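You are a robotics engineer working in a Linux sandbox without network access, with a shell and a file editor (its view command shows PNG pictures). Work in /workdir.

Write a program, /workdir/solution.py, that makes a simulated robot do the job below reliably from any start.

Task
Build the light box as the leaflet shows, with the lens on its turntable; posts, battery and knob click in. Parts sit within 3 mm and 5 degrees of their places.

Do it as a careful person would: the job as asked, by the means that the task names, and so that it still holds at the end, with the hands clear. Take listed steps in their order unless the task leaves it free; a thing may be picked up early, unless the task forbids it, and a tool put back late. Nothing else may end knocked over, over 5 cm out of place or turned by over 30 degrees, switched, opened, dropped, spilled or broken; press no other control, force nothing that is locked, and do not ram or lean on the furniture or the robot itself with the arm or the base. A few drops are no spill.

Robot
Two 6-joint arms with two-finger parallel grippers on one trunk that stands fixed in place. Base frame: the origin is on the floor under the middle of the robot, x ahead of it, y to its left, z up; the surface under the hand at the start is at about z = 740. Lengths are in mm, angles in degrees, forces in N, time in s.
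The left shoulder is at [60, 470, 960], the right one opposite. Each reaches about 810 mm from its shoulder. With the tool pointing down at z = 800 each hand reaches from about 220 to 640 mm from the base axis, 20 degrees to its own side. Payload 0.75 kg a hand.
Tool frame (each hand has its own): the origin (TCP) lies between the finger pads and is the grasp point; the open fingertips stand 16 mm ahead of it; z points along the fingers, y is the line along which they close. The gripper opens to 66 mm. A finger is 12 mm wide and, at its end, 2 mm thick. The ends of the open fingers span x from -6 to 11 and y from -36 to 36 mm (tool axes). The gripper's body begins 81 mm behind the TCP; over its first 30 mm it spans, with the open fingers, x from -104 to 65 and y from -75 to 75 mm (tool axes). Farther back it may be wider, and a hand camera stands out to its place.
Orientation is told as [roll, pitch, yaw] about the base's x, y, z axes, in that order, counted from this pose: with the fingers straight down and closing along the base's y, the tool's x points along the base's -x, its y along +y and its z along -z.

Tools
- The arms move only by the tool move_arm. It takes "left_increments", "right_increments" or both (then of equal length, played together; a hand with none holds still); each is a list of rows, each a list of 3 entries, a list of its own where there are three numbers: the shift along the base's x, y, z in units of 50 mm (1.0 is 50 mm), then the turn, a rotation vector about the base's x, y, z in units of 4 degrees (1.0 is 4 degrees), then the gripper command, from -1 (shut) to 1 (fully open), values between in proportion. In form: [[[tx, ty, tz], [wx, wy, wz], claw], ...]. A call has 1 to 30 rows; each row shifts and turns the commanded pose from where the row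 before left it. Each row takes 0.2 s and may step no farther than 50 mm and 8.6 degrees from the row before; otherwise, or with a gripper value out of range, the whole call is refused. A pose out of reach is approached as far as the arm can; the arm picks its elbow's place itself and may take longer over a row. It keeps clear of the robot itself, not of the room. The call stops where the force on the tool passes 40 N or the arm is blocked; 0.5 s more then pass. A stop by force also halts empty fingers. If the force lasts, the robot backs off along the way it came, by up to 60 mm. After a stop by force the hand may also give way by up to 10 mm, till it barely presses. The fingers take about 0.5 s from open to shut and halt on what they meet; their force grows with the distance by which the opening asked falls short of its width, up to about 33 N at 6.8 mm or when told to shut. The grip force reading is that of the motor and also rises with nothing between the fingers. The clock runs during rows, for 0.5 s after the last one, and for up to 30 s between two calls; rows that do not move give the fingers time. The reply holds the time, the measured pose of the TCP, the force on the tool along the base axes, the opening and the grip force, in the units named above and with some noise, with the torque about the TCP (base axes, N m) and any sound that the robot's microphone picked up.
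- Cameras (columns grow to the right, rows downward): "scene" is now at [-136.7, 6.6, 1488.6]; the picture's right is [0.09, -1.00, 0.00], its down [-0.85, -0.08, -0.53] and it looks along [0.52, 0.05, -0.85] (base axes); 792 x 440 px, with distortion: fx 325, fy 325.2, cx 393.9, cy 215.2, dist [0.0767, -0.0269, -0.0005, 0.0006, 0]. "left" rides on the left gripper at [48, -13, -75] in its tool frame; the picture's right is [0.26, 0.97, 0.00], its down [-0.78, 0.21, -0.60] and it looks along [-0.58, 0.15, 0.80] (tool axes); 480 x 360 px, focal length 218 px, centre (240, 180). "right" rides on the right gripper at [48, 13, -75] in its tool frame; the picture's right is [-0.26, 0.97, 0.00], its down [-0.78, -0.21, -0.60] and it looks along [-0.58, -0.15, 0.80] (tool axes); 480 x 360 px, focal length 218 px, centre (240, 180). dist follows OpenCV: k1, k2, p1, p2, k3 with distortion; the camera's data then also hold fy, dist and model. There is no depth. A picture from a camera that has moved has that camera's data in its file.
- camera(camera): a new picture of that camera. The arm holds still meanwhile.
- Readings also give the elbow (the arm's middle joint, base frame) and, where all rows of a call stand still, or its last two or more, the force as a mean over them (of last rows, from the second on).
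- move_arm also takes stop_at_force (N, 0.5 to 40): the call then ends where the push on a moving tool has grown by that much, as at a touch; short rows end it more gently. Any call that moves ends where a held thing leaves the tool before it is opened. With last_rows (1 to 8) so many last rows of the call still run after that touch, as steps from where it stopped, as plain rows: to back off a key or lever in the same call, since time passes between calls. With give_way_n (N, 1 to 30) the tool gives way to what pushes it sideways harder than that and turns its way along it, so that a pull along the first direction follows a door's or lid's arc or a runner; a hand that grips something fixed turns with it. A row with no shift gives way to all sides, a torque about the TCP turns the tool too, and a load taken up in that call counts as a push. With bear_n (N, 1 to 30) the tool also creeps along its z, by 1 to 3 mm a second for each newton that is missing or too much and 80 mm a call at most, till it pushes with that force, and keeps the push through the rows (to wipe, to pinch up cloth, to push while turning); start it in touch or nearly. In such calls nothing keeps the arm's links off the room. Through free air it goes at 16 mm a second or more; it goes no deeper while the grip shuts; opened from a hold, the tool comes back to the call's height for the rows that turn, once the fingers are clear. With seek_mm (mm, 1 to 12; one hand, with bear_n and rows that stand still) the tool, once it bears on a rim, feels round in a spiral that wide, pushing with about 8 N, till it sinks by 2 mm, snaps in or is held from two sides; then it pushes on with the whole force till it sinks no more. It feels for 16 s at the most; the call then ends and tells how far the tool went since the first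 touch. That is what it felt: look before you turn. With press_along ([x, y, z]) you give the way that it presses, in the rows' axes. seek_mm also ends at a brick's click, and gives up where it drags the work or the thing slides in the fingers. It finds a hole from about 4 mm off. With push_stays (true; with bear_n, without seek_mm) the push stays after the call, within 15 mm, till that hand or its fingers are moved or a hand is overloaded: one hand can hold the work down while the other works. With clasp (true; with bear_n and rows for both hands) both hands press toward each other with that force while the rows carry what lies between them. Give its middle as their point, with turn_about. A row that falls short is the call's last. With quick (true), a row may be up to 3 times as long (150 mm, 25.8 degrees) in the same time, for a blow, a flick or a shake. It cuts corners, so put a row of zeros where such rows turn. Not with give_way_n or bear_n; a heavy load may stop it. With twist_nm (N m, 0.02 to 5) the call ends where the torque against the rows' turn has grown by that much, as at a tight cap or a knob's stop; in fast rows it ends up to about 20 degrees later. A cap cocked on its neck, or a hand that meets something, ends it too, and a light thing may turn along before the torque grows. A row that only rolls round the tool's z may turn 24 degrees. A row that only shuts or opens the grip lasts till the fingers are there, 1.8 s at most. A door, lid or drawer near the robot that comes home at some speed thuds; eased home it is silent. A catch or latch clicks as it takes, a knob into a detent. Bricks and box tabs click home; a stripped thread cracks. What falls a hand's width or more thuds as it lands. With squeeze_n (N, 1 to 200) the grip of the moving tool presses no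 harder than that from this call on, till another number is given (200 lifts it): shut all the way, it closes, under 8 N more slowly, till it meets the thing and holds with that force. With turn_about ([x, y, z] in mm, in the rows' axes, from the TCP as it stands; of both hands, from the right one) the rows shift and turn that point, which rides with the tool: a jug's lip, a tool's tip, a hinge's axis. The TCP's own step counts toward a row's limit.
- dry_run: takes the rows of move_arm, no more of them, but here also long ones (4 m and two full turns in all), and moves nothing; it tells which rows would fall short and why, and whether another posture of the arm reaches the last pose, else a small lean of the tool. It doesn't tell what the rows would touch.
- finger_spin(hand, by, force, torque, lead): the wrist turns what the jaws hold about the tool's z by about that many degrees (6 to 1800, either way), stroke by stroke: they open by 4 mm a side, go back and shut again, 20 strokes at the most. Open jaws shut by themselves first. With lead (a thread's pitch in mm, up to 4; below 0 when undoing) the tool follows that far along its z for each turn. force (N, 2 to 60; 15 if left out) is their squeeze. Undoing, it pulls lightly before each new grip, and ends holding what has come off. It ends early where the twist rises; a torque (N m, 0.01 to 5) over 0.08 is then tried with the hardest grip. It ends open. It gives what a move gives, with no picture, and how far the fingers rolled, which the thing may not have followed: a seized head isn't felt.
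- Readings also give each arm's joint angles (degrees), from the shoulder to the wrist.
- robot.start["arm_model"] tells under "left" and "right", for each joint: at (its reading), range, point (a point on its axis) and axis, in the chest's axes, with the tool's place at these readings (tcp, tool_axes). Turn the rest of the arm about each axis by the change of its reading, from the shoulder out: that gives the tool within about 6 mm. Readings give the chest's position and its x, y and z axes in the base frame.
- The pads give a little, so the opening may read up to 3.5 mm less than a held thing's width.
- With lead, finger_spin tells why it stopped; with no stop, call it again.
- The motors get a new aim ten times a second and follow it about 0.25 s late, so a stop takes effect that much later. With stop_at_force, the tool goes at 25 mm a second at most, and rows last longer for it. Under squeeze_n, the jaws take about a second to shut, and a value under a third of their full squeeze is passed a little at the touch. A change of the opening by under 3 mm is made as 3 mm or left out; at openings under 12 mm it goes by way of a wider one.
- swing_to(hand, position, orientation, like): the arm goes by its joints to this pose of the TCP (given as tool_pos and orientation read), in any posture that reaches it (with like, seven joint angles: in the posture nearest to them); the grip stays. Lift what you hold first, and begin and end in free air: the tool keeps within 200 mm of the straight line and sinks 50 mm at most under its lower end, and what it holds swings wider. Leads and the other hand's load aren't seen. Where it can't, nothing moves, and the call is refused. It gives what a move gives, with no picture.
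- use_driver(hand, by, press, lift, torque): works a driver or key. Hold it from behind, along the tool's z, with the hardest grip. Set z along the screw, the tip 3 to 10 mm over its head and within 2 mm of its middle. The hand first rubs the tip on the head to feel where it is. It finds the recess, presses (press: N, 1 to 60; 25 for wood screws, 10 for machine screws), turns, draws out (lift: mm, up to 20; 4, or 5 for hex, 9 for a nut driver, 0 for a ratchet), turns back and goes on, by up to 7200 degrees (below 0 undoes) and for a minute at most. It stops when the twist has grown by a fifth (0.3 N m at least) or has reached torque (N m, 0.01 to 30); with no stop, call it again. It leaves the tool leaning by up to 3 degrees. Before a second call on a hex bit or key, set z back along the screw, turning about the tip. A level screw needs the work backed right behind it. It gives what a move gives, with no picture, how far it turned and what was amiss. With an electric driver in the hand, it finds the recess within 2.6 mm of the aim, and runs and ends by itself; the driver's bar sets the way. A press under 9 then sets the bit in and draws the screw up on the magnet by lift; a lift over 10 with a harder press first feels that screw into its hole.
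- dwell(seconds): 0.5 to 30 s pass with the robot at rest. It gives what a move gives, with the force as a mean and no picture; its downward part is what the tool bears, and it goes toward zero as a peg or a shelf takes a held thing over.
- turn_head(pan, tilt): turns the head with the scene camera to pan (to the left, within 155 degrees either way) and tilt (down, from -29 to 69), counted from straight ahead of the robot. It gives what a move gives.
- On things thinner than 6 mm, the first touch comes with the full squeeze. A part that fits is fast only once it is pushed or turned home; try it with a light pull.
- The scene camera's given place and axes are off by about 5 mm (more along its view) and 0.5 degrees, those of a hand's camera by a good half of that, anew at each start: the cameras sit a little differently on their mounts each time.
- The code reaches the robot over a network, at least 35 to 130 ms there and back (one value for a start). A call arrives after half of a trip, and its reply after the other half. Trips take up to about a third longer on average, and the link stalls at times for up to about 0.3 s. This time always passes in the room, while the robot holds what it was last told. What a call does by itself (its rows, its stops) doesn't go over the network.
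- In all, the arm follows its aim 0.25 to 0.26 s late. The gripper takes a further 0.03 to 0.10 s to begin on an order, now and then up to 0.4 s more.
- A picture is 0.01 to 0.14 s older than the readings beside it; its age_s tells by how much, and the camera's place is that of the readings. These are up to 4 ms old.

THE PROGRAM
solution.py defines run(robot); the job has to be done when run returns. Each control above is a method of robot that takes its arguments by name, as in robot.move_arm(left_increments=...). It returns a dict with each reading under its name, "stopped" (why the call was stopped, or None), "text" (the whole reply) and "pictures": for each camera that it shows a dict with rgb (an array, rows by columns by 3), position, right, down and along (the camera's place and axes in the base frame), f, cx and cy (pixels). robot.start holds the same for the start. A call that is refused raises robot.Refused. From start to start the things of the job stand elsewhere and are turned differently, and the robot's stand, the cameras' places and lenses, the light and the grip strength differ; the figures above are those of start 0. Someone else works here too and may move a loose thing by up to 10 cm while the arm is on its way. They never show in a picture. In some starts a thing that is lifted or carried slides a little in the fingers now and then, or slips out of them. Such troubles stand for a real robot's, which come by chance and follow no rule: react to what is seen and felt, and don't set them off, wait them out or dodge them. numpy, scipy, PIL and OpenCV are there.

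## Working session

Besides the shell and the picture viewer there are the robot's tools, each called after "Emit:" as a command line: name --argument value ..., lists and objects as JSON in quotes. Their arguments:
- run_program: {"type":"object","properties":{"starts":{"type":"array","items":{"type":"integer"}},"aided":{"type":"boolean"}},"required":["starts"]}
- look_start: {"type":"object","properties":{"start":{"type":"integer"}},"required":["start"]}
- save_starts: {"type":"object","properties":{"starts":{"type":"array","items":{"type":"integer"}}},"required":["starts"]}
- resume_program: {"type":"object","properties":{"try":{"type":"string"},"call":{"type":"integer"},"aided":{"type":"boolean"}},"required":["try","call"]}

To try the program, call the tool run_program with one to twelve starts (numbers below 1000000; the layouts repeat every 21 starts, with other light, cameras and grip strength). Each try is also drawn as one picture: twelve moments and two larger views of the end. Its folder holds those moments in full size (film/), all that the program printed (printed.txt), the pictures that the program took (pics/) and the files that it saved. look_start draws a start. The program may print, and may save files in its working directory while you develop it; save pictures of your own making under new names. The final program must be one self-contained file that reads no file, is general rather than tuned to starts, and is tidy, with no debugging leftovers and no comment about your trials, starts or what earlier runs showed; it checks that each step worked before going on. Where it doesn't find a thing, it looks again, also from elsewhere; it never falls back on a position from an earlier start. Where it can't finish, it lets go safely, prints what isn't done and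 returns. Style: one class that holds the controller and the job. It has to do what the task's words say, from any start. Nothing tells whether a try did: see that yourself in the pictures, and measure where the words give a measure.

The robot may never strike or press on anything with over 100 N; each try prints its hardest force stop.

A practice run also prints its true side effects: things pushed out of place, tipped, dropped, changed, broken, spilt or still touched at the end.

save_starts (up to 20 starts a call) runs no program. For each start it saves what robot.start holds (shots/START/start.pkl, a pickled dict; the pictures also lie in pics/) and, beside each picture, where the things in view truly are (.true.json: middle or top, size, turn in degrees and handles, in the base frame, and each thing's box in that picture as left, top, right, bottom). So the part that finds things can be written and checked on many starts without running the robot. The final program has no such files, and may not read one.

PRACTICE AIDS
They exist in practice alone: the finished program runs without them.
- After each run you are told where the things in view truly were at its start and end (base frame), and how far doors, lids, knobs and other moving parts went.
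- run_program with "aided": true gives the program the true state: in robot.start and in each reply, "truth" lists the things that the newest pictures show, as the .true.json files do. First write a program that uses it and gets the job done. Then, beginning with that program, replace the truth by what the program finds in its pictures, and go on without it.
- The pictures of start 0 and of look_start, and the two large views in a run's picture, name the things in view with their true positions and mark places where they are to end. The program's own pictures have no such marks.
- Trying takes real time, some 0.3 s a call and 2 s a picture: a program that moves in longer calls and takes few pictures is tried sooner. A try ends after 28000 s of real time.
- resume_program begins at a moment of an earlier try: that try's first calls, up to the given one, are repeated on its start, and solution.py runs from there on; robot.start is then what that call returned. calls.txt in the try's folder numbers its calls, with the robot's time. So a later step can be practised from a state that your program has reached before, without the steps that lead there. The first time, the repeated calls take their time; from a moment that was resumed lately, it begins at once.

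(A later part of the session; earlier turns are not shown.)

```bash
cd /workdir; sed -n 1,330p src/7_*.py
```

```text
    # ------------------------------------------------------------ finding

    def survey(self):
        """Finds the deck and the parts, and learns the errors of arms and cameras."""
        for arm in self.arms:
            self.follow(arm, PARKED[None])
        self.find_deck()
        self.take_stock()
        for arm in self.arms:
            self.park(self.other(arm))
            self.calibrate(arm)

    def find_deck(self):
        """Finds the bright square of the deck with the head, wherever it stands."""
        poses = each(frame(grid(np.arange(320, 660, 6), np.arange(-300, 240, 6), [DECK_HEIGHT])), spin(Z, np.arange(-9, 10, 3)))
        border = rim(-110, 110, -110, 110, 0, step=30)
        before, cov = self.deck.T, self.cov.copy()
        for pan, tilt in ((0, 45), (10, 52), (-10, 40)):
            self.robot.turn_head(pan=pan, tilt=tilt)
            view = self.take_picture()
            brightness = cv2.GaussianBlur(view.image.mean(2), (0, 0), 1)
            inside, outside = (sample(brightness, project(view, put(inv(self.world(self.head)) @ poses, border[:, :3] + by * border[:, 9:12])))
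                               for by in (-7, 7))
            self.deck.T = poses[(np.clip(inside - outside, -20, 14) + inside / 25).mean(1).argmax()]
            self.doubt(self.deck, [8, 8, 1.5, 0.05, 0.05, 2], anew=True)
            if self.fit(view, self.deck, 0.6):
                self.board.T = self.deck.T
                self.cov[self.board.at] = self.cov[self.deck.at]
                self.cov[:, self.board.at] = self.cov[:, self.deck.at]
                return
        self.deck.T, self.cov = before, cov
        raise RuntimeError("the deck is not to be seen")

    def calibrate(self, arm):
        """Looks at the deck and the fingers from several sides."""
        sides, good = [], 0
        for nearest in (230, 200, 170, 170, 200, 230):
            spot = self.viewpoint(arm, put(self.deck.T, DECK_EDGES[::6, :3] + Z), unlike=sides, nearest=nearest, margin=50)
            self.travel(arm, spot.q)
            sides.append(spot.along)
            view = self.take_picture(arm)
            self.fit(view, arm.tool)
            self.mask_fingers(view)
            good += self.fit(view, self.deck, 0.6) > 0
            if good == 3:
                return
        raise RuntimeError(f"the {arm.name} camera doesn't see the deck")

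    def loose(self, sort):
        return [part for part in self.parts if part.kind is sort and part.place is None]

    def built(self, place):
        return next((part for part in self.parts if part.place is place), None)

    def forget(self, part):
        self.parts = [other for other in self.parts if other is not part]

    def spot(self, view, sort, spots=WORK_AREA):
        """Adds a part of a sort where a view shows one."""
        T, merit = self.detect(view, sort, spots) if sort.colour else (None, 0)
        if merit < 0.3:
            return None
        T, uneven = settled(sort, T, self.ground)
        part = self.new_part(sort, T, FIXED)
        self.doubt_rest(part, 4, 8, uneven)
        return part

    def doubt_rest(self, part, far, turn, uneven):
        tilt = 7 if uneven else 0.3
        about = inv(part.T) @ frame(put(part.T, [part.kind.middle])[0])
        lean = tilt * min(1, 40 / part.solids[0, 3:5].max())
        self.doubt(part, [far, far, 3 if uneven else 0.4, lean, lean, turn if len(part.kind.turns) < 9 else 0.1], about, anew=True)

    def take_stock(self):
        """Looks over the whole table with the head."""
        self.park(*[arm for arm in self.arms if arm.load is None])
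        view = self.look()
        for sort in (LENS, BAR, BATTERY, KNOB, RAIL, TURNTABLE):
            for _ in range(sum(other is sort for other, _ in STEPS) - sum(part.kind is sort for part in self.parts)):
                self.spot(view, sort)

    def inspect(self, points, *bodies, arms=None, sides=None, **wishes):
        """Has a free hand look at points from the best place for it, unlike the sides seen so far. Gives the view, if any."""
        sides = [] if sides is None else sides
        for _ in range(3):
            spot = best_of(self.viewpoint(arm, points, unlike=sides, **wishes) for arm in arms or self.arms if arm.load is None)
            if spot is None:
                return None
            sides.append(spot.along)
            if (path := self.way_to(spot.arm, spot.q, (22, 14))) is not None:
                self.follow(spot.arm, path[1:])
                self.set_gap(spot.arm, WIDEST)
                return self.look(spot.arm, *bodies)
        return None

    def outline(self, part):
        points = skin(part.solids[:1] + [0, 0, 0, 1.5, 1.5, 0, 0], 12)
        points = put(self.world(part), points[self.random.permutation(len(points))[:60]])
        return points[distance(points, self.room(part)) > -2] + 1.5 * Z

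    def search(self, sort):
        """Looks for a missing part with the head, then from near by."""
        self.take_stock()
        for x, y in SEARCH_PLACES:
            if self.loose(sort):
                return
            patch = grid(x + np.arange(-60, 61, 30), y + np.arange(-60, 61, 30), [0])
            patch[:, 2] = self.ground(patch) + 10
            if view := self.inspect(put(self.board.T, patch), nearest=170):
                self.spot(view, sort, WORK_AREA[norm(WORK_AREA - [x, y]) < 220])
        if not self.loose(sort):
            raise RuntimeError(f"the {sort.name} is not to be found")

    def examine(self, part):
        """Measures a loose part from near by, from up to three sides, or gives it up as lost."""
        sort, sides = part.kind, []
        for _ in range(3):
            view = self.inspect(self.outline(part), sides=sides, nearest=110 + part.solids[0, 3:6].max() / 2)
            if view is None:
                break
            if sort.colour:
                was = put(inv(self.board.T) @ self.world(part), [sort.middle])[0, :2]
                self.forget(part)
                part = (self.spot(view, sort, was + grid(*[np.arange(-24, 25, 1.5)] * 2))
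                        or self.spot(view, sort, was + grid(*[np.arange(-120, 121, 3)] * 2)))
                if part is None:
                    return
            if self.fit(view, part):
                if sort is BATTERY:
                    self.turn_battery(view, part)
                part.sure = bool(self.fit(view, part))
            if part.sure:
                return
        self.forget(part)

    def find(self, sort):
        """Makes sure of the loose parts of a sort."""
        for _ in range(3):
            if not self.loose(sort):
                self.search(sort)
            for part in self.loose(sort):
                if not part.sure:
                    self.examine(part)
            if self.loose(sort) and all(part.sure for part in self.loose(sort)):
                return
        raise RuntimeError(f"the {sort.name} can't be made out")

    # ------------------------------------------------------------ handling

    def holds(self, arm):
        return arm.gap > max(arm.width - 4.5, 0.6)

    def close_on(self, arm, part, grip, width):
        """Closes a hand on a resting or held part."""
        def tool(back):
            return self.world(part) @ grip @ shift(z=-back)

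        if not self.held(part):
            self.make_way(arm, [tool(0), tool(STAND_OFF), shift(z=part.kind.rise) @ tool(0)])
        self.set_gap(arm, opening(width))
        self.travel(arm, self.solve(arm, tool(STAND_OFF)))
        part.sure = False
        if not self.look(arm, part).met[0] and not self.held(part) and part.place is None:
            raise RuntimeError(f"the {part.name} is not where it was")
        heading = tool(0)[:3, 2]
        self.slide(arm, tool(32), 0.8)
        self.settle(arm, tool(24), heading, [PAD], (opening(width) - width) / 4)
        if self.slide(arm, tool(0), trust=0) @ heading > 4:
            self.slide(arm, tool(STAND_OFF), trust=0)
            raise RuntimeError(f"the fingers met something on their way to the {part.name}")
        arm.width = width
        self.set_gap(arm, 0)
        if not self.holds(arm) or arm.gap > width + 2:
            self.let_go(arm)
            raise RuntimeError(f"the fingers did not close on the {part.name}")
        part.sure = True

    def grasp(self, arm, part, grip, width):
        self.close_on(arm, part, grip, width)
        about = self.world(arm.tool) @ frame(PAD)
        seat = untwist(inv(about) @ self.world(part) @ grip @ frame(PAD)) * [1, 0, 1, 0, 1, 0]
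        part.parent, part.T = arm.tool, frame(PAD) @ twist(seat) @ frame(-PAD) @ inv(grip)
        self.hang(part, arm.tool, [1.2, 0.3, 1.2, 0.6, 2, 0.6], about)
        arm.load = part

    def let_go(self, arm):
        """Opens a hand and draws it back along its fingers."""
        self.ease(arm)
        self.set_gap(arm, opening(arm.width))
        arm.load = None
        self.slide(arm, self.aimed(arm) @ shift(z=-STAND_OFF))

    def put_down(self, arm, base, spread):
        part = arm.load
        self.hang(part, base, spread, frame(self.world(part)[:3, 3]))
        self.let_go(arm)

    def check_load(self, arm, *watchers):
        """Measures how the load sits in the fingers."""
        part = arm.load
        if not self.holds(arm):
            raise RuntimeError(f"the {part.name} has slipped out")
        self.doubt(part, SLIDE, inv(part.T) @ frame(PAD))
        for watcher in watchers or [arm]:
            self.look(watcher, part)

    def pick(self, plan):
        arm, part = plan.arm, plan.part
        part.origin = inv(self.board.T) @ self.world(part)
        self.grasp(arm, part, plan.grip, plan.width)
        self.slide(arm, shift(z=part.kind.rise) @ self.aimed(arm))
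        self.check_load(arm)

    def hand_over(self, arm, plan):
        part = arm.load
        self.travel(arm, self.solve(arm, plan.pose @ inv(part.T)))
        self.check_load(arm)
        self.grasp(plan.taker, part, plan.grip, plan.width)
        self.let_go(arm)
        self.check_load(plan.taker)

    def set_down(self, arm, pose):
        def tool(height):
            return shift(z=height) @ pose @ inv(part.T)

        part = arm.load
        self.make_way(arm, [tool(30), tool(0), tool(0) @ shift(z=-STAND_OFF)])
        self.travel(arm, self.solve(arm, tool(max(30, part.kind.rise))))
        self.check_load(arm)
        self.slide(arm, tool(8))
        self.slide(arm, tool(-1.5), trust=0)
        self.put_down(arm, self.board, [2, 2, 1, 2, 2, 3])
        part.sure = bool(self.look(arm, part).met[0])

    def change_grip(self, arm, finals):
        part = arm.load
        plan = self.plan_change(arm, part, inv(part.T), arm.width, finals)
        if plan is None:
            raise RuntimeError(f"no way to take the {part.name} as it must be held")
        if plan.taker:
            self.hand_over(arm, plan)
        else:
            self.set_down(arm, plan.pose)

    # ------------------------------------------------------------ pushing far parts nearer

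    def within_reach(self, part):
        sort, T, room = part.kind, self.world(part), self.room_at_rest(part)
        return min(self.access(arm, sort, T, sort.grips, sort.widths, sort.rise, room, -1)[0].min() for arm in self.arms) < 6

    def push(self, arm, part, plan):
        """One stroke with the post that a hand holds."""
        def tool(pose, height):
            return shift(z=height) @ self.world(part) @ pose @ inv(stick.T)

        stick = arm.load
        tools = [tool(pose, height) for pose in (plan.start, plan.end) for height in (0, STICK_LIFT)]
        self.make_way(arm, tools)
        self.travel(arm, self.solve(arm, tools[1]))
        self.check_load(arm)
        self.inspect(np.vstack([self.outline(part)[:30], put(self.world(stick), POST.sights)]), part, stick,
                     arms=[self.other(arm)], others=self.sweep(arm, tools), nearest=170)
        self.slide(arm, tool(plan.start, 20), 0.8)
        self.slide(arm, tool(plan.start, 0), 0.5)
        part.sure = False
        self.slide(arm, tool(plan.end, 0), 0)
        self.slide(arm, tool(plan.end @ frame(5 * unit((inv(plan.end) @ plan.start)[:3, 3])), STICK_LIFT))
        part.T = part.T @ plan.outcome

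    def rake(self, part):
        """Pushes a part that no hand can take to where one can. A post serves as a stick and goes back to its rack."""
        sort = part.kind
        self.find(POST)
        plan = best_of(self.plan_rake(arm, part) for arm in self.arms)
        if plan is None:
            raise RuntimeError(f"the {sort.name} is out of reach")
        arm = plan.arm
        self.pick(plan.fetch)
        if not plan.fetch.direct:
            self.change_grip(plan.fetch.arm, plan.finals)
        for _ in range(16):
            plan = self.plan_push(arm, part)
            if plan is None:
                break
            self.push(arm, part, plan)
            self.examine(part)
            if not self.loose(sort):  # the other hand can't see there
                self.parts.append(part)
                break
            part = self.loose(sort)[0]
            if self.within_reach(part):
                break
        self.put_back()

    # ------------------------------------------------------------ sliding the deck

    def shove(self, arm, way, force, free=0):
        """Goes along a way with a force. The deck goes along once the hand has gone the free part of it."""
        start = self.world(arm.tool)
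        try:
            self.follow(arm, self.straight(arm, frame(way + free * unit(way)) @ self.aimed(arm)), 0, force)
        finally:
            gone = (self.world(arm.tool) - start)[:3, 3] * [1, 1, 0]
            self.deck.T = frame(max(norm(gone) - free, 0) * unit(gone)) @ self.deck.T
            self.doubt(self.deck, [3, 3, 0.1, 0.02, 0.02, 1 + norm(gone) / 15])
        arm.aim = arm.read
        self.look(arm)

    def draw_deck(self):
        """Draws a far deck nearer by the turntable, which sits on its pin."""
        def way():
            return (self.board.T - self.deck.T)[:3, 3] * [1, 1, 0] - draw * X

        draw = np.clip(self.board.T[0, 3] - HANDY_DECK, 0, LONGEST_DRAW)
        draw = draw if draw > 60 else min(draw, LEFT_MOVED - 6)
        if norm(way()) < 20:
            return
        part = self.built(STEPS[0][1])
        tools = each(self.world(part) @ TURNTABLE.turns, TURNTABLE.grips)
        plan = self.plan_stroke(tools, np.resize(TURNTABLE.costs, len(tools)), 58, way(), self.room(part))
        if plan is None:
            raise RuntimeError("no hand can draw the deck")
        arm, force = plan.arm, 12
        self.make_way(arm, [plan.tool, frame(way()) @ plan.tool])
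        self.close_on(arm, part, inv(self.world(part)) @ plan.tool, 58)
        try:
            for _ in range(8):
                before = way()
                if norm(before) < 7:
                    break
```

```bash
cd /workdir; sed -n 331,610p src/7_*.py
```

```text
                self.shove(arm, before * min(0.7, 25 / norm(before)), force * unit(before) - 4 * Z)
                force += 3 * (norm(before - way()) < 4)
        finally:
            self.let_go(arm)
        self.look(arm, part)

    def return_deck(self):
        """Pushes the deck back toward its first place with both fingertips at its near side."""
        for force in (10, 12, 15, 18, 21):
            moved = inv(self.deck.T) @ self.board.T
            if norm(moved[:2, 3]) < LEFT_MOVED or moved[0, 3] < 20:
                return
            way = (moved[0, 3] - 20) * self.deck.T[:3, 0]
            tools = self.deck.T @ shift(-120, -5, -10) @ pointing(0, np.arange(15, 46, 7.5)) @ frame(-TIP)
            plan = self.plan_stroke(tools, np.zeros(len(tools)), WIDEST, way, self.room())
            if plan is None:
                break
            self.bring_tips(plan, WIDEST, self.deck)
            self.slide(plan.arm, plan.tool, 0.5)
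            self.shove(plan.arm, way, force * unit(way), 7)
            self.ease(plan.arm)
            self.slide(plan.arm, shift(-20, 0, 25) @ self.aimed(plan.arm))
        raise RuntimeError("the deck does not slide back")

    def bring_tips(self, plan, gap, body):
        """Brings the fingertips over the place of a planned touch on a body, and corrects the plan by a look."""
        relative = inv(self.world(body)) @ plan.tool
        self.make_way(plan.arm, [plan.tool, shift(z=30) @ plan.tool])
        self.set_gap(plan.arm, gap)
        self.travel(plan.arm, self.solve(plan.arm, shift(z=20) @ plan.tool))
        self.look(plan.arm, *[body] * (body is not self.deck))
        plan.tool = self.world(body) @ relative
        self.slide(plan.arm, shift(z=12) @ plan.tool, 0.8)

    # ------------------------------------------------------------ building in

    def watch(self, arm, tools, sides):
        """Has the other hand look at where a load is about to go in."""
        part = arm.load
        under = [other for other in self.parts if other.kind is part.kind.under and other.place is not None]
        view = self.inspect(put(self.world(part), part.kind.sights), *under, part, arms=[self.other(arm)], sides=sides,
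                            others=self.sweep(arm, tools), nearest=part.kind.nearest)
        if view and not view.met[-1]:
            self.cov[part.at, part.at] += self.mishap(part) / 9

    def stand_off(self, part, place):
        """How far a load's feet are from where they belong: on the level, and upward."""
        feet = put(inv(self.deck.T @ place) @ self.world(part), part.kind.feet) - part.kind.feet
        return norm(feet[:, :2]).max(), feet[:, 2].max()

    def lower(self, arm, place, tool):
        """Takes a load down into its place, pushing where it sticks. Tells whether it got in."""
        part, sort, force = arm.load, arm.load.kind, 0
        for _ in range(24):
            before = self.stand_off(part, place)[1]
            if before < (4 if sort.clicks else 2):
                return True
            goal = max(before - np.clip(abs(sort.entry - 1.5 - before), 6, 40), -1)
            if force:
                self.bear_down(arm, tool(before), force)
            else:
                self.creep(arm, tool(goal), -Z, put(part.T, sort.feet), 0)
                arm.aim = arm.read
            if len(sort.feet) > 1 and before > sort.entry - 8:
                self.check_load(arm, self.other(arm))
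            gone = before - self.stand_off(part, place)[1]
            force = 0 if gone > (1.2 if force else 0.4 * (before - goal)) else force + 6
            if force > (12 if before < sort.entry - 6 else sort.shove):
                return before < np.clip(sort.entry - 6, 4, 25)
        return False

    def seat(self, arm, place, tool, home):
        """Gives a lowered load the last push. Tells whether it is safe to let go."""
        part, sort = arm.load, arm.load.kind
        if sort.clicks and home:
            self.press(arm, tool(1), (14, 22, 29))
        elif self.stand_off(part, place)[1] < 4:
            self.creep(arm, tool(-1.5), -Z, put(part.T, sort.feet), 0)
        if self.clicked:
            return True
        self.ease(arm)
        self.check_load(arm, self.other(arm))
        aside, above = self.stand_off(part, place)
        return aside < sort.play + 2 * (sort.entry > 0) and above < max(sort.entry - 5, 3)

    def press(self, arm, tool, forces):
        """Pushes down, harder each time, till there is a click."""
        for force in forces:
            if self.clicked or self.bear_down(arm, tool, force) or self.world(arm.tool)[2, 3] < tool[2, 3] - 7:
                break
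        self.doubt(self.deck, [0.7, 0.7, 0.01, 0.01, 0.01, 0.2])

    def press_top(self, part):
        """Presses a part home with the fingertips; they stand on both sides of a post's pin."""
        gap, top = (10 if part.kind is POST else 0), 2 * part.kind.middle
        plan = self.plan_touch(put(self.world(part), [top])[0] + 14 * Z, gap, -14 * Z, -Z)
        plan.tool = shift(z=-14) @ plan.tool
        self.bring_tips(plan, gap, part)
        self.settle(plan.arm, shift(z=6) @ plan.tool, -Z, [TIP], 1.2)
        self.creep(plan.arm, plan.tool, -Z, [TIP], 0)
        self.press(plan.arm, plan.tool, (14, 26, 34, 40, 48))
        self.ease(plan.arm)
        self.slide(plan.arm, shift(z=30) @ self.aimed(plan.arm))

    def insert(self, arm, place, grip, home):
        """Lowers a load into a place, which is its home or else its rack, and lets go."""
        part, sort, watcher = arm.load, arm.load.kind, self.other(arm)
        turn = min(sort.turns, key=lambda turn: norm(untwist(inv(self.deck.T @ place @ turn @ inv(part.T)) @ grip)))

        def tool(height):
            return shift(z=height) @ self.deck.T @ place @ turn @ inv(part.T)

        hover = sort.entry + HOVER
        tools = [tool(hover), tool(hover / 2), tool(0), tool(0) @ shift(z=-STAND_OFF)]
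        self.make_way(arm, tools)
        self.travel(arm, self.solve(arm, tool(hover)))
        self.check_load(arm)
        self.clicked, sides = False, [unit(self.world(part)[:3, 3] - self.world(arm.camera)[:3, 3])]
        for attempt in range(8):
            for views in range(3):
                if self.uncertainty(part) > sort.play / 3 or views == attempt % 2 == 0:
                    self.watch(arm, tools, sides)
            self.slide(arm, tool(sort.entry + 11), 0.8)
            if not self.look(watcher, part).met[0]:
                self.watch(arm, tools, sides)
            self.settle(arm, tool(sort.entry + 5), -Z, put(part.T, sort.feet), sort.play / 2)
            if self.lower(arm, place @ turn, tool) and self.seat(arm, place @ turn, tool, home):
                break
            self.ease(arm)
            self.slide(arm, tool(hover), 0.5)
            self.doubt(self.deck, [0.7, 0.7, 0.01, 0.01, 0.01, 0.15])
            self.check_load(arm, arm, watcher)
        else:
            raise RuntimeError(f"the {sort.name} does not go in")
        self.put_down(arm, self.deck if home else self.board, [1.5, 1.5, 1.5, 1, 1, 1.5])
        if not home:
            part.T = part.origin
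        elif part.T[2, 3] < place[2, 3] - 2:
            part.T = place @ turn

    def miss(self, part, place):
        """How far a part lies from a place: on the level, upward, and turned. And the place's like turn for it."""
        sort = part.kind
        errors = untwist(frame(-sort.middle) @ inv(place @ sort.turns) @ part.T @ frame(sort.middle))
        best = norm(errors[:, 3:]).argmin()
        error = errors[best]
        return np.array([norm(error[:2]), error[2], norm(error[3:5] if len(sort.turns) > 9 else error[3:])]), place @ sort.turns[best]

    def measure(self, part):
        """Fits a part from where the hands stand, else from a better place."""
        part.sure = any([self.look(arm, part).met[0] for arm in self.arms])
        if not part.sure and (view := self.inspect(self.outline(part), part, nearest=part.kind.nearest)):
            part.sure = bool(view.met[0])

    def confirm(self, part, place):
        """Books a part that was let go as built in, if it is; one that has not clicked yet is pressed home first."""
        self.measure(part)
        if part.kind.clicks and not self.clicked and part.sure and (self.miss(part, place)[0] < [3, 7, 6]).all():
            self.press_top(part)
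            self.doubt(part, [0.3, 0.3, 1.5, 0.3, 0.3, 0.3])
            self.measure(part)
        miss, exact = self.miss(part, place)
        if part.kind.clicks and (self.clicked or part.sure and (miss < [2, 0.8, 3]).all()):
            part.T, part.fast = exact, True
            self.doubt(part, [0.2, 0.2, 0.2, 0.1, 0.1, 0.3], anew=True)
        elif part.kind.clicks or not part.sure or (miss > [2.4, 2.2, 4]).any():
            raise RuntimeError(f"the {part.name} is not home")
        part.place = place

    def holder(self):
        return next((arm for arm in self.arms if arm.load), None)

    def deliver(self, place, home=True):
        """Puts the load into a place if the grip allows it, and tells so; else changes the grip."""
        arm = self.holder()
        part, sort = arm.load, arm.load.kind
        cost, tool = self.access(arm, sort, self.deck.T @ place, inv(part.T)[None], arm.width, sort.entry + HOVER,
                                 self.room(part), leeway=2)
        if cost[0] < 12:
            self.insert(arm, place, tool[0], home)
        else:
            self.change_grip(arm, self.final_grips(part, place))
        return cost[0] < 12

    def put_back(self):
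        """Returns a load to where it was taken from."""
        for _ in range(3):
            arm = self.holder()
            if arm and arm.load.kind.colour:
                self.set_down(arm, self.board.T @ arm.load.origin)
            elif arm:
                self.deliver(inv(self.deck.T) @ self.board.T @ arm.load.origin, home=False)

    def step(self, sort, place):
        """One step of the leaflet."""
        if self.holder() and self.holder().load.kind is not sort:
            self.put_back()
        if sort is LENS and not self.holder():
            self.draw_deck()
        for _ in range(6):
            if self.holder():
                part = self.holder().load
                if self.deliver(place):
                    return self.confirm(part, place)
            else:
                self.find(sort)
                parts = self.loose(sort)
                parts = [part for part in parts if norm((self.world(part) - self.deck.T @ place)[:2, 3]) < 25] or parts
                if plan := self.plan_fetch(parts, self.final_grips(parts[0], place)):
                    self.pick(plan)
                elif sort.set_down:
                    self.rake(parts[0])
                else:
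                    break
        raise RuntimeError(f"the {sort.name} can't be brought to its place")

    def recover(self):
        """After trouble: finds out what the hands still hold, and gets empty ones clear."""
        for arm in self.arms:
            self.rest(arm)
            part = arm.load
            if part and part.parent is arm.tool and not self.holds(arm):
                self.hang(part, self.board, FIXED, frame())
                part.T, part.sure, arm.load = part.origin, False, None
                self.doubt(part, [3, 3, 3, 2, 2, 4], anew=True)
            elif part and part.parent is not arm.tool:
                self.let_go(arm)

    def persist(self, action, *arguments, tries=5):
        """Tries an action till it works. Tells whether it did."""
        for attempt in range(tries):
            try:
                if attempt:
                    self.recover()
                action(*arguments)
                return True
            except (RuntimeError, self.robot.Refused) as trouble:
                print(f"Trouble: {trouble}.")
        return False

    def review(self):
        """Looks over the finished work and strikes off what has come out of place."""
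        def astray(part):
            return (self.miss(part, part.place)[0] > [3, 3, 5]).any()

        lying, sides, seen = [part for part in self.parts if part.place is not None and not part.fast], [], False
        for part in lying:
            self.doubt(part, [1, 1, 1, 0.5, 0.5, 0.5])
        for _ in range(2):
            view = self.inspect(put(self.deck.T, grid([-95, 0, 95], [-85, 0, 85], [80, 170])), *lying, sides=sides, nearest=240)
            seen = seen | (np.array(view.met if view else [0] * len(lying)) > 0)
        for part, found in zip(lying, seen):
            if astray(part) or not found:
                part.T = self.miss(part, part.place)[1]
                self.doubt(part, [2, 2, 2, 1, 1, 1], anew=True)
                view = self.inspect(self.outline(part), part, nearest=part.kind.nearest)
                if view and view.met[0] and astray(part):
                    part.place = None

    def empty_hands(self):
        self.recover()
        self.put_back()

    def build(self):
        if self.persist(self.survey, tries=2):
            for _ in range(2):
                if not all(self.built(place) or self.persist(self.step, sort, place) for sort, place in STEPS):
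                    break
                self.persist(self.review, tries=2)
                if all(self.built(place) for _, place in STEPS):
                    break
            self.persist(self.empty_hands, tries=2)
            self.persist(self.return_deck, tries=3)
            self.persist(self.park, *self.arms, tries=2)
        undone = [sort.name for sort, place in STEPS if not self.built(place)]
        print("Not done: " + ", ".join(undone) + "." if undone else "The light box is built.")


def run(robot):
    LightBoxBuilder(robot).build()
```

```bash
cd /workdir; cat src/4_*.py
```

```text
# ---------------------------------------------------------------- the job

DRIFT = [0.7, 0.7, 0.7, 0.15, 0.15, 0.15]  # what an arm's error changes by from posture to posture
SLIDE = np.array([1.5, 0.4, 1.5, 0.4, 1.5, 0.4])  # how a part may shift between the pads
KNOCK = np.array([6, 6, 0.01, 0.01, 0.01, 2])  # how a thing may shift on its support
FIXED = [0.01] * 6


def strain(q, leeway=0):
    """Cost of postures; infinite beyond the joints' limits."""
    over = np.stack([(42 - q[..., 2]) / 10, (30 - q[..., 4]) / 8, (q[..., 4] - 105) / 8,
                     (np.abs(q[..., 3]) - 120) / 25, (np.abs(q[..., 5]) - 135) / 20], -1)
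    allowed = ((q > LOWEST_JOINTS - leeway) & (q < HIGHEST_JOINTS + leeway)).all(-1)
    return np.where(allowed, (np.maximum(over, 0)**2).sum(-1), np.inf)


def cheapest(costs, surcharge, chunk=48, patience=30):
    """Index and total of the least cost, working out the dear surcharge only where it can matter."""
    order = np.argsort(costs)[:np.isfinite(costs).sum()]
    best, least = None, np.inf
    for at in range(0, min(len(order), chunk * patience), chunk):
        some = order[at:at + chunk]
        if costs[some[0]] + 0.3 >= least:
            break
        totals = costs[some] + surcharge(some)
        if totals.min() < least:
            best, least = some[totals.argmin()], totals.min()
    return best, least


def best_of(plans):
    return min((plan for plan in plans if plan), key=lambda plan: plan.cost, default=None)


def apart(a, a_radii, b, b_radii):
    """The least gap between two sets of balls."""
    squares = dot(a, a)[..., :, None] + dot(b, b)[..., None, :] - 2 * a @ np.swapaxes(b, -1, -2)
    return (np.sqrt(np.maximum(squares, 0)) - a_radii[:, None] - b_radii).min((-1, -2))


def opening(width):
    return np.minimum(width + 16, WIDEST)


class LightBoxBuilder:
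    """Sees, plans and moves. A step that goes wrong raises RuntimeError and is tried again."""

    def __init__(self, robot):
        self.robot = robot
        self.random = np.random.default_rng(0)
        self.nodes, self.cov = [], np.zeros((0, 0))
        self.arms = [self.new_arm("left", -1), self.new_arm("right", 1)]
        self.neck = self.new_node("neck", None, frame(), FIXED)
        self.head = self.new_node("scene", self.neck, frame(), [5, 5, 8, 0.6, 0.6, 0.6])
        self.deck = self.new_node("deck", None, frame(), FIXED, edges=DECK_EDGES, solids=DECK_SOLIDS)
        self.board = self.new_node("board", None, frame(), FIXED, solids=BOARD_SOLIDS)
        self.parts = []
        self.clicked = False
        for sort, T in RACKED:
            self.new_part(sort, T, [1, 0.7, 0.7, 0.7, 0.7, 2 if sort is POST else 0.5]).sure = True
        self.take_readings(robot.start)
        for arm in self.arms:
            self.rest(arm)

    # ------------------------------------------------------------ what is where

    def new_node(self, name, parent, T, spread, **more):
        """A frame that hangs on another one and takes six numbers of the filter's state."""
        at = len(self.cov)
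        node = Record(name=name, parent=parent, T=T, at=slice(at, at + 6), arm=None, solids=None, tint=np.zeros(3), fast=False)
        vars(node).update(more)
        self.cov = np.pad(self.cov, (0, 6))
        self.nodes.append(node)
        self.doubt(node, spread)
        return node

    def new_arm(self, name, side):
        arm = Record(name=name, side=side, offset=np.zeros(6), claw=1.0, load=None, width=0.0, hand=hand_balls(side))
        arm.hand[:, 3] += np.where(arm.hand[:, 4] == 0, 4, 1.2 - arm.hand[:, 2] / 40)
        arm.joints = self.new_node("joints", None, frame(), [1, 1, 1, 2.5, 2.5, 4], arm=arm)
        arm.flange = self.new_node("flange", arm.joints, frame(), [1.5, 1.5, 1.5, 0.3, 0.3, 0.3])
        arm.tool = self.new_node("fingers", arm.flange, frame(), DRIFT, edges=finger_edges(WIDEST), fast=True)
        arm.camera = self.new_node(name, arm.tool, camera_mount(side), [2.5, 2.5, 2.5, 0.3, 0.3, 0.3])
        return arm

    def new_part(self, sort, T, spread):
        part = self.new_node(sort.name, self.board, T, spread, kind=sort, edges=sort.edges, solids=sort.solids,
                             tint=sort.tint, place=None, sure=False)
        self.parts.append(part)
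        return part

    def other(self, arm):
        return self.arms[arm is self.arms[0]]

    def held(self, body):
        return any(body.parent is arm.tool for arm in self.arms)

    def ground(self, points):
        """Height of table, board, rack or deck under points in the board's frame."""
        T = inv(self.deck.T) @ self.board.T
        return np.maximum(top_of(BOARD_SOLIDS, points), top_of(DECK_SOLIDS[:2], points[..., :2] @ T[:2, :2].T + T[:2, 3]))

    def posture(self, arm):
        return arm.read + arm.offset

    def world(self, node):
        if node.arm:
            return links(node.arm.side, self.posture(node.arm))[-1]
        return node.T if node.parent is None else self.world(node.parent) @ node.T

    def doubt(self, node, spread, about=frame(), anew=False):
        """Widens, or sets anew, the uncertainty of a node, by spreads along the axes of `about`."""
        if anew:
            self.cov[node.at], self.cov[:, node.at] = 0, 0
        carry = adjoint(about)
        self.cov[node.at, node.at] += carry @ np.diag(np.square(spread)) @ carry.T

    def hang(self, part, parent, spread, about):
        """Makes a part ride with another frame; `about` is given in the base frame."""
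        T = self.world(part)
        part.parent, part.T = parent, inv(self.world(parent)) @ T
        self.doubt(part, spread, inv(T) @ about, anew=True)

    def influence(self, node, into):
        """How the filter's state moves a node, as a step of the frame `into`."""
        A = np.zeros((6, len(self.cov)))
        while node is not None:
            if node.arm:
                A[:, node.at] = joint_steps(node.arm.side, self.posture(node.arm), into)
            else:
                A[:, node.at] = adjoint(inv(into) @ self.world(node))
            node = node.parent
        return A

    def uncertainty(self, part):
        """How far a part's feet may lie from where they are thought to be over the deck; height counts half."""
        spreads = []
        for foot in frame(put(self.world(part), part.kind.feet)):
            A = (self.influence(part, foot) - self.influence(self.deck, foot))[:3] * [[1], [1], [0.5]]
            spreads.append(np.linalg.eigvalsh(A @ self.cov @ A.T)[-1])
        return np.sqrt(max(spreads))

    def correct(self, change):
        for node in self.nodes:
            if node.arm:
                node.arm.offset = node.arm.offset + change[node.at]
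            else:
                node.T = node.T @ twist(change[node.at])

    def take_readings(self, reply):
        for arm in self.arms:
            axes = Rotation.from_euler("xyz", reply[arm.name + "_orientation"], degrees=True).as_matrix()
            arm.read = joints_for(arm.side, frame(reply[arm.name + "_tool_pos"], axes) @ pointing(0, 0))
            arm.gap = reply[arm.name + "_finger_gap"]

    # ------------------------------------------------------------ seeing

    def take_picture(self, arm=None):
        """A view through a hand's camera, or through the head's."""
        camera = arm.camera if arm else self.head
        picture = self.robot.camera(camera=camera.name)["pictures"][camera.name]
        axes = np.array([picture["right"], picture["down"], picture["along"]]).T
        T = frame(picture["position"], Rotation.from_matrix(axes).as_matrix())
        view = Record(camera=camera, arm=arm, image=cv2.GaussianBlur(picture["rgb"].astype(np.float32), (0, 0), 0.6),
                      focal=np.array([picture["f"], picture.get("fy", picture["f"])]), dist=picture.get("dist"),
                      centre=np.array([picture["cx"], picture["cy"]]) - 0.5)
        view.free = np.pad(np.ones(np.subtract(view.image.shape[:2], 12), np.float32), 6)
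        if arm:
            arm.read = joints_for(arm.side, T @ inv(camera_mount(arm.side)))
        else:
            self.neck.T = T
        return view

    def look(self, arm=None, *bodies):
        """Takes a picture and fits the deck and some bodies to it. Gives the view with each body's share of edges met."""
        view = self.take_picture(arm)
        if arm:
            self.mask_fingers(view)
        self.doubt(self.deck, [0.15, 0.15, 0.001, 0.001, 0.001, 0.03])
        view.met = [self.fit(view, body) for body in (self.deck,) + bodies][1:]
        return view

    def mask_fingers(self, view):
        fingers = np.ones_like(view.free)
        for way in (-1, 1):
            corners = (np.vstack([FINGER, FINGER_ROOT]) + [0, view.arm.gap / 2, 0]) * [1, way, 1]
            blank_out(fingers, project(view, put(inv(view.camera.T), corners)))
        view.free *= cv2.erode(fingers, np.ones((7, 7)))

    def blockers(self, but=None):
        """Balls of the arms that may stand in a line of sight."""
        sets = [self.balls(arm, self.posture(arm), arm.gap) for arm in self.arms if arm is not but]
        return np.vstack([np.c_[centres, radii] for centres, radii in sets])

    def edges_in_view(self, view, body, T):
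        edges = body.edges[facing(inv(T)[:3, 3], body.edges)[0]]
        points = put(T, edges[:, :3])
        edges = edges[(points[:, 2] > 15) & (sample(view.free, project(view, points)) > 0.99)]
        if body.solids is not None:
            eye = self.world(view.camera)
            room = self.room(body, more=[(eye @ T, body.solids)])
            edges = edges[~hidden(eye[:3, 3], put(eye @ T, edges[:, :3]), room, self.blockers(view.arm))]
        return edges

    def match(self, view, body, T, cov):
        """The step, within cov, that lays a body at T on its edges in a view, and how many of them it meets."""
        edges = self.edges_in_view(view, body, T)
        if len(edges) >= 12:
            step = search_edges(view, T, edges, body.tint, cov, self.random)
            edges = self.edges_in_view(view, body, T @ twist(step))
        if len(edges) >= 12:
            step, after, met = fit_edges(view, T, edges, body.tint, cov, step)
            if step @ np.linalg.solve(cov, step) < 45:
                return Record(step=step, cov=after, met=met, count=met * len(edges))
        return Record(met=0.0, count=0)

    def mishap(self, body):
        """The covariance of a shift that a body may have suffered unnoticed."""
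        if self.held(body):
            carry = adjoint(inv(body.T) @ frame(PAD)) * SLIDE * 5
            carry[:, 4] *= max(1, 70 / body.solids[0, 3:6].max())
        else:
            carry = adjoint(frame(axes=body.T[:3, :3].T)) * KNOCK
        return carry @ carry.T

    def fit(self, view, body, least=0.45):
        """Corrects the state by a body's edges in a view, if enough of them are met. Gives their share, or 0."""
        def seen():
            return inv(self.world(view.camera)) @ self.world(body)

        T, there = seen(), self.world(body)
        A = self.influence(body, there) - self.influence(view.camera, there)
        cov = A @ self.cov @ A.T + 1e-6 * np.eye(6)
        match, bold, mishap = self.match(view, body, T, cov), None, self.mishap(body)
        if match.met < 0.88 and not body.fast:
            bold = self.match(view, body, T, cov + mishap)
            if bold.met > max(match.met + 0.1, 0.6) and bold.count > max(match.count + 4, 25):
                self.cov[body.at, body.at] += mishap
                match, cov = bold, cov + mishap
        if match.met < least:
            return 0.0
        gain = np.linalg.solve(cov, A @ self.cov).T
        for _ in range(3):
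            self.correct(gain @ untwist(inv(seen()) @ T @ twist(match.step)))
        self.cov -= gain @ (cov - match.cov) @ gain.T
        self.cov = (self.cov + self.cov.T) / 2
        if match is bold and self.held(body):
            self.cov[body.at, body.at] += mishap / 9
        return match.met

    def turn_battery(self, view, part):
        """Tells the battery's ends apart by the seam near its foot, and its faces by the white label."""
        def marks_seen(T):
            to_camera = inv(self.world(view.camera)) @ self.world(part.parent) @ T
            way = np.sign(inv(to_camera)[1, 3])
            points = grid(np.arange(4, 60, 0.5), [13 * way], np.arange(-20, 21, 2))[:, ::-1]
            face = np.log(sample(view.image.sum(2), project(view, put(to_camera, points))) + 30).reshape(-1, 21)
            rows = np.median(face, 1)
            seam = max(min(rows[k - 4], rows[k + 4]) - rows[k] for k in range(17, 28))
            return seam + 0.1 * ((np.percentile(face, 97) - np.median(face) > 0.3) == (way < 0))

        middle = frame(part.kind.middle)
        turns = middle @ each(spin(Y, [0, 90, 180, 270]), spin(Z, [0, 180])) @ inv(middle)
        turn = max(turns, key=lambda turn: marks_seen(part.T @ turn))
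        part.T, carry = part.T @ turn, adjoint(inv(turn))
        self.cov[part.at] = carry @ self.cov[part.at]
        self.cov[:, part.at] = self.cov[:, part.at] @ carry.T

    def unexplained(self, view):
        """The pixels on which neither the robot nor a known raised thing lies."""
        mask, back = view.free.copy(), inv(self.world(view.camera))
        placed = [(self.world(part), part.solids) for part in self.parts]
        placed += [(base.T, base.solids[1:] * [1, 1, 0, 1, 1, 0, 1] + [0, 0, -8, 0, 0, 12, 0]) for base in (self.deck, self.board)]
        for T, solids in placed:
            for solid in solids:
                points = put(back @ T, skin([solid + [0, 0, 0, 2, 2, 1, 0]], max(solid[3:6]) / 2))
                if points[:, 2].min() > 10:
                    blank_out(mask, project(view, points))
        balls = self.blockers(view.arm)
        points = put(back, balls[:, :3])
        for pixel, depth, radius in zip(project(view, points), points[:, 2], balls[:, 3]):
            if depth > radius and norm(pixel) < 3000:
                cv2.circle(mask, pixel.round().astype(int), int(view.focal[0] * (radius + 8) / depth) + 1, 0, -1)
        return mask

    def detect(self, view, sort, spots):
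        """The resting pose, at one of some spots of the board's frame, that best covers a patch of a part's colour."""
        to_camera = inv(self.world(view.camera)) @ self.board.T
        spots = np.c_[spots, self.ground(spots)]
        view.span = int(np.clip(90 * view.focal[0] / np.median(norm(put(to_camera, spots))), 5, 200))
        mask = self.unexplained(view)
        layers = np.dstack([likeness(view, sort.colour) * mask, mask])
        best, most = None, 0.0
        for rest in sort.rests:
            body = put(rest, skin(sort.solids[:1] - [0, 0, 0, 1.5, 1.5, 1.5, 0], 5))
            middle = body.mean(0)
            floor = put(rest, skin(sort.solids))[:, 2].min()
            rest, body = shift(-middle[0], -middle[1], -floor) @ rest, body - [middle[0], middle[1], floor]
            inside = body[self.random.permutation(len(body))[:48]]
            half, round_ = np.abs(body[:, :2]).max(0) + 9, sort.solids[0, 6] > 0 and abs(rest[2, 2]) > 0.9
            around = circle(half[0], 0) if round_ else rim(-half[0], half[0], -half[1], half[1], 0, step=half.sum() / 10)
            around = around[:, :3] + [0, 0, body[:, 2].mean()]
            lit = sample(layers, project(view, put(to_camera, spots + [0, 0, body[:, 2].mean()])))[:, 0]
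            near = spots[np.argsort(-lit)[:min(2500, (lit > 0.15).sum())]]
            for yaw in [0] if round_ else np.arange(0, 180, 300 / half.max()):
                poses = frame(near) @ spin(Z, yaw)
                within, without = (sample(layers, project(view, put(to_camera @ poses, points))).mean(1)
                                   for points in (inside, around))
                merit = within[:, 0] / np.maximum(within[:, 1], 0.7) - without[:, 0] / np.maximum(without[:, 1], 0.3)
                if len(near) and merit.max() > most:
                    best, most = poses[merit.argmax()] @ rest, merit.max()
        return best, most
```

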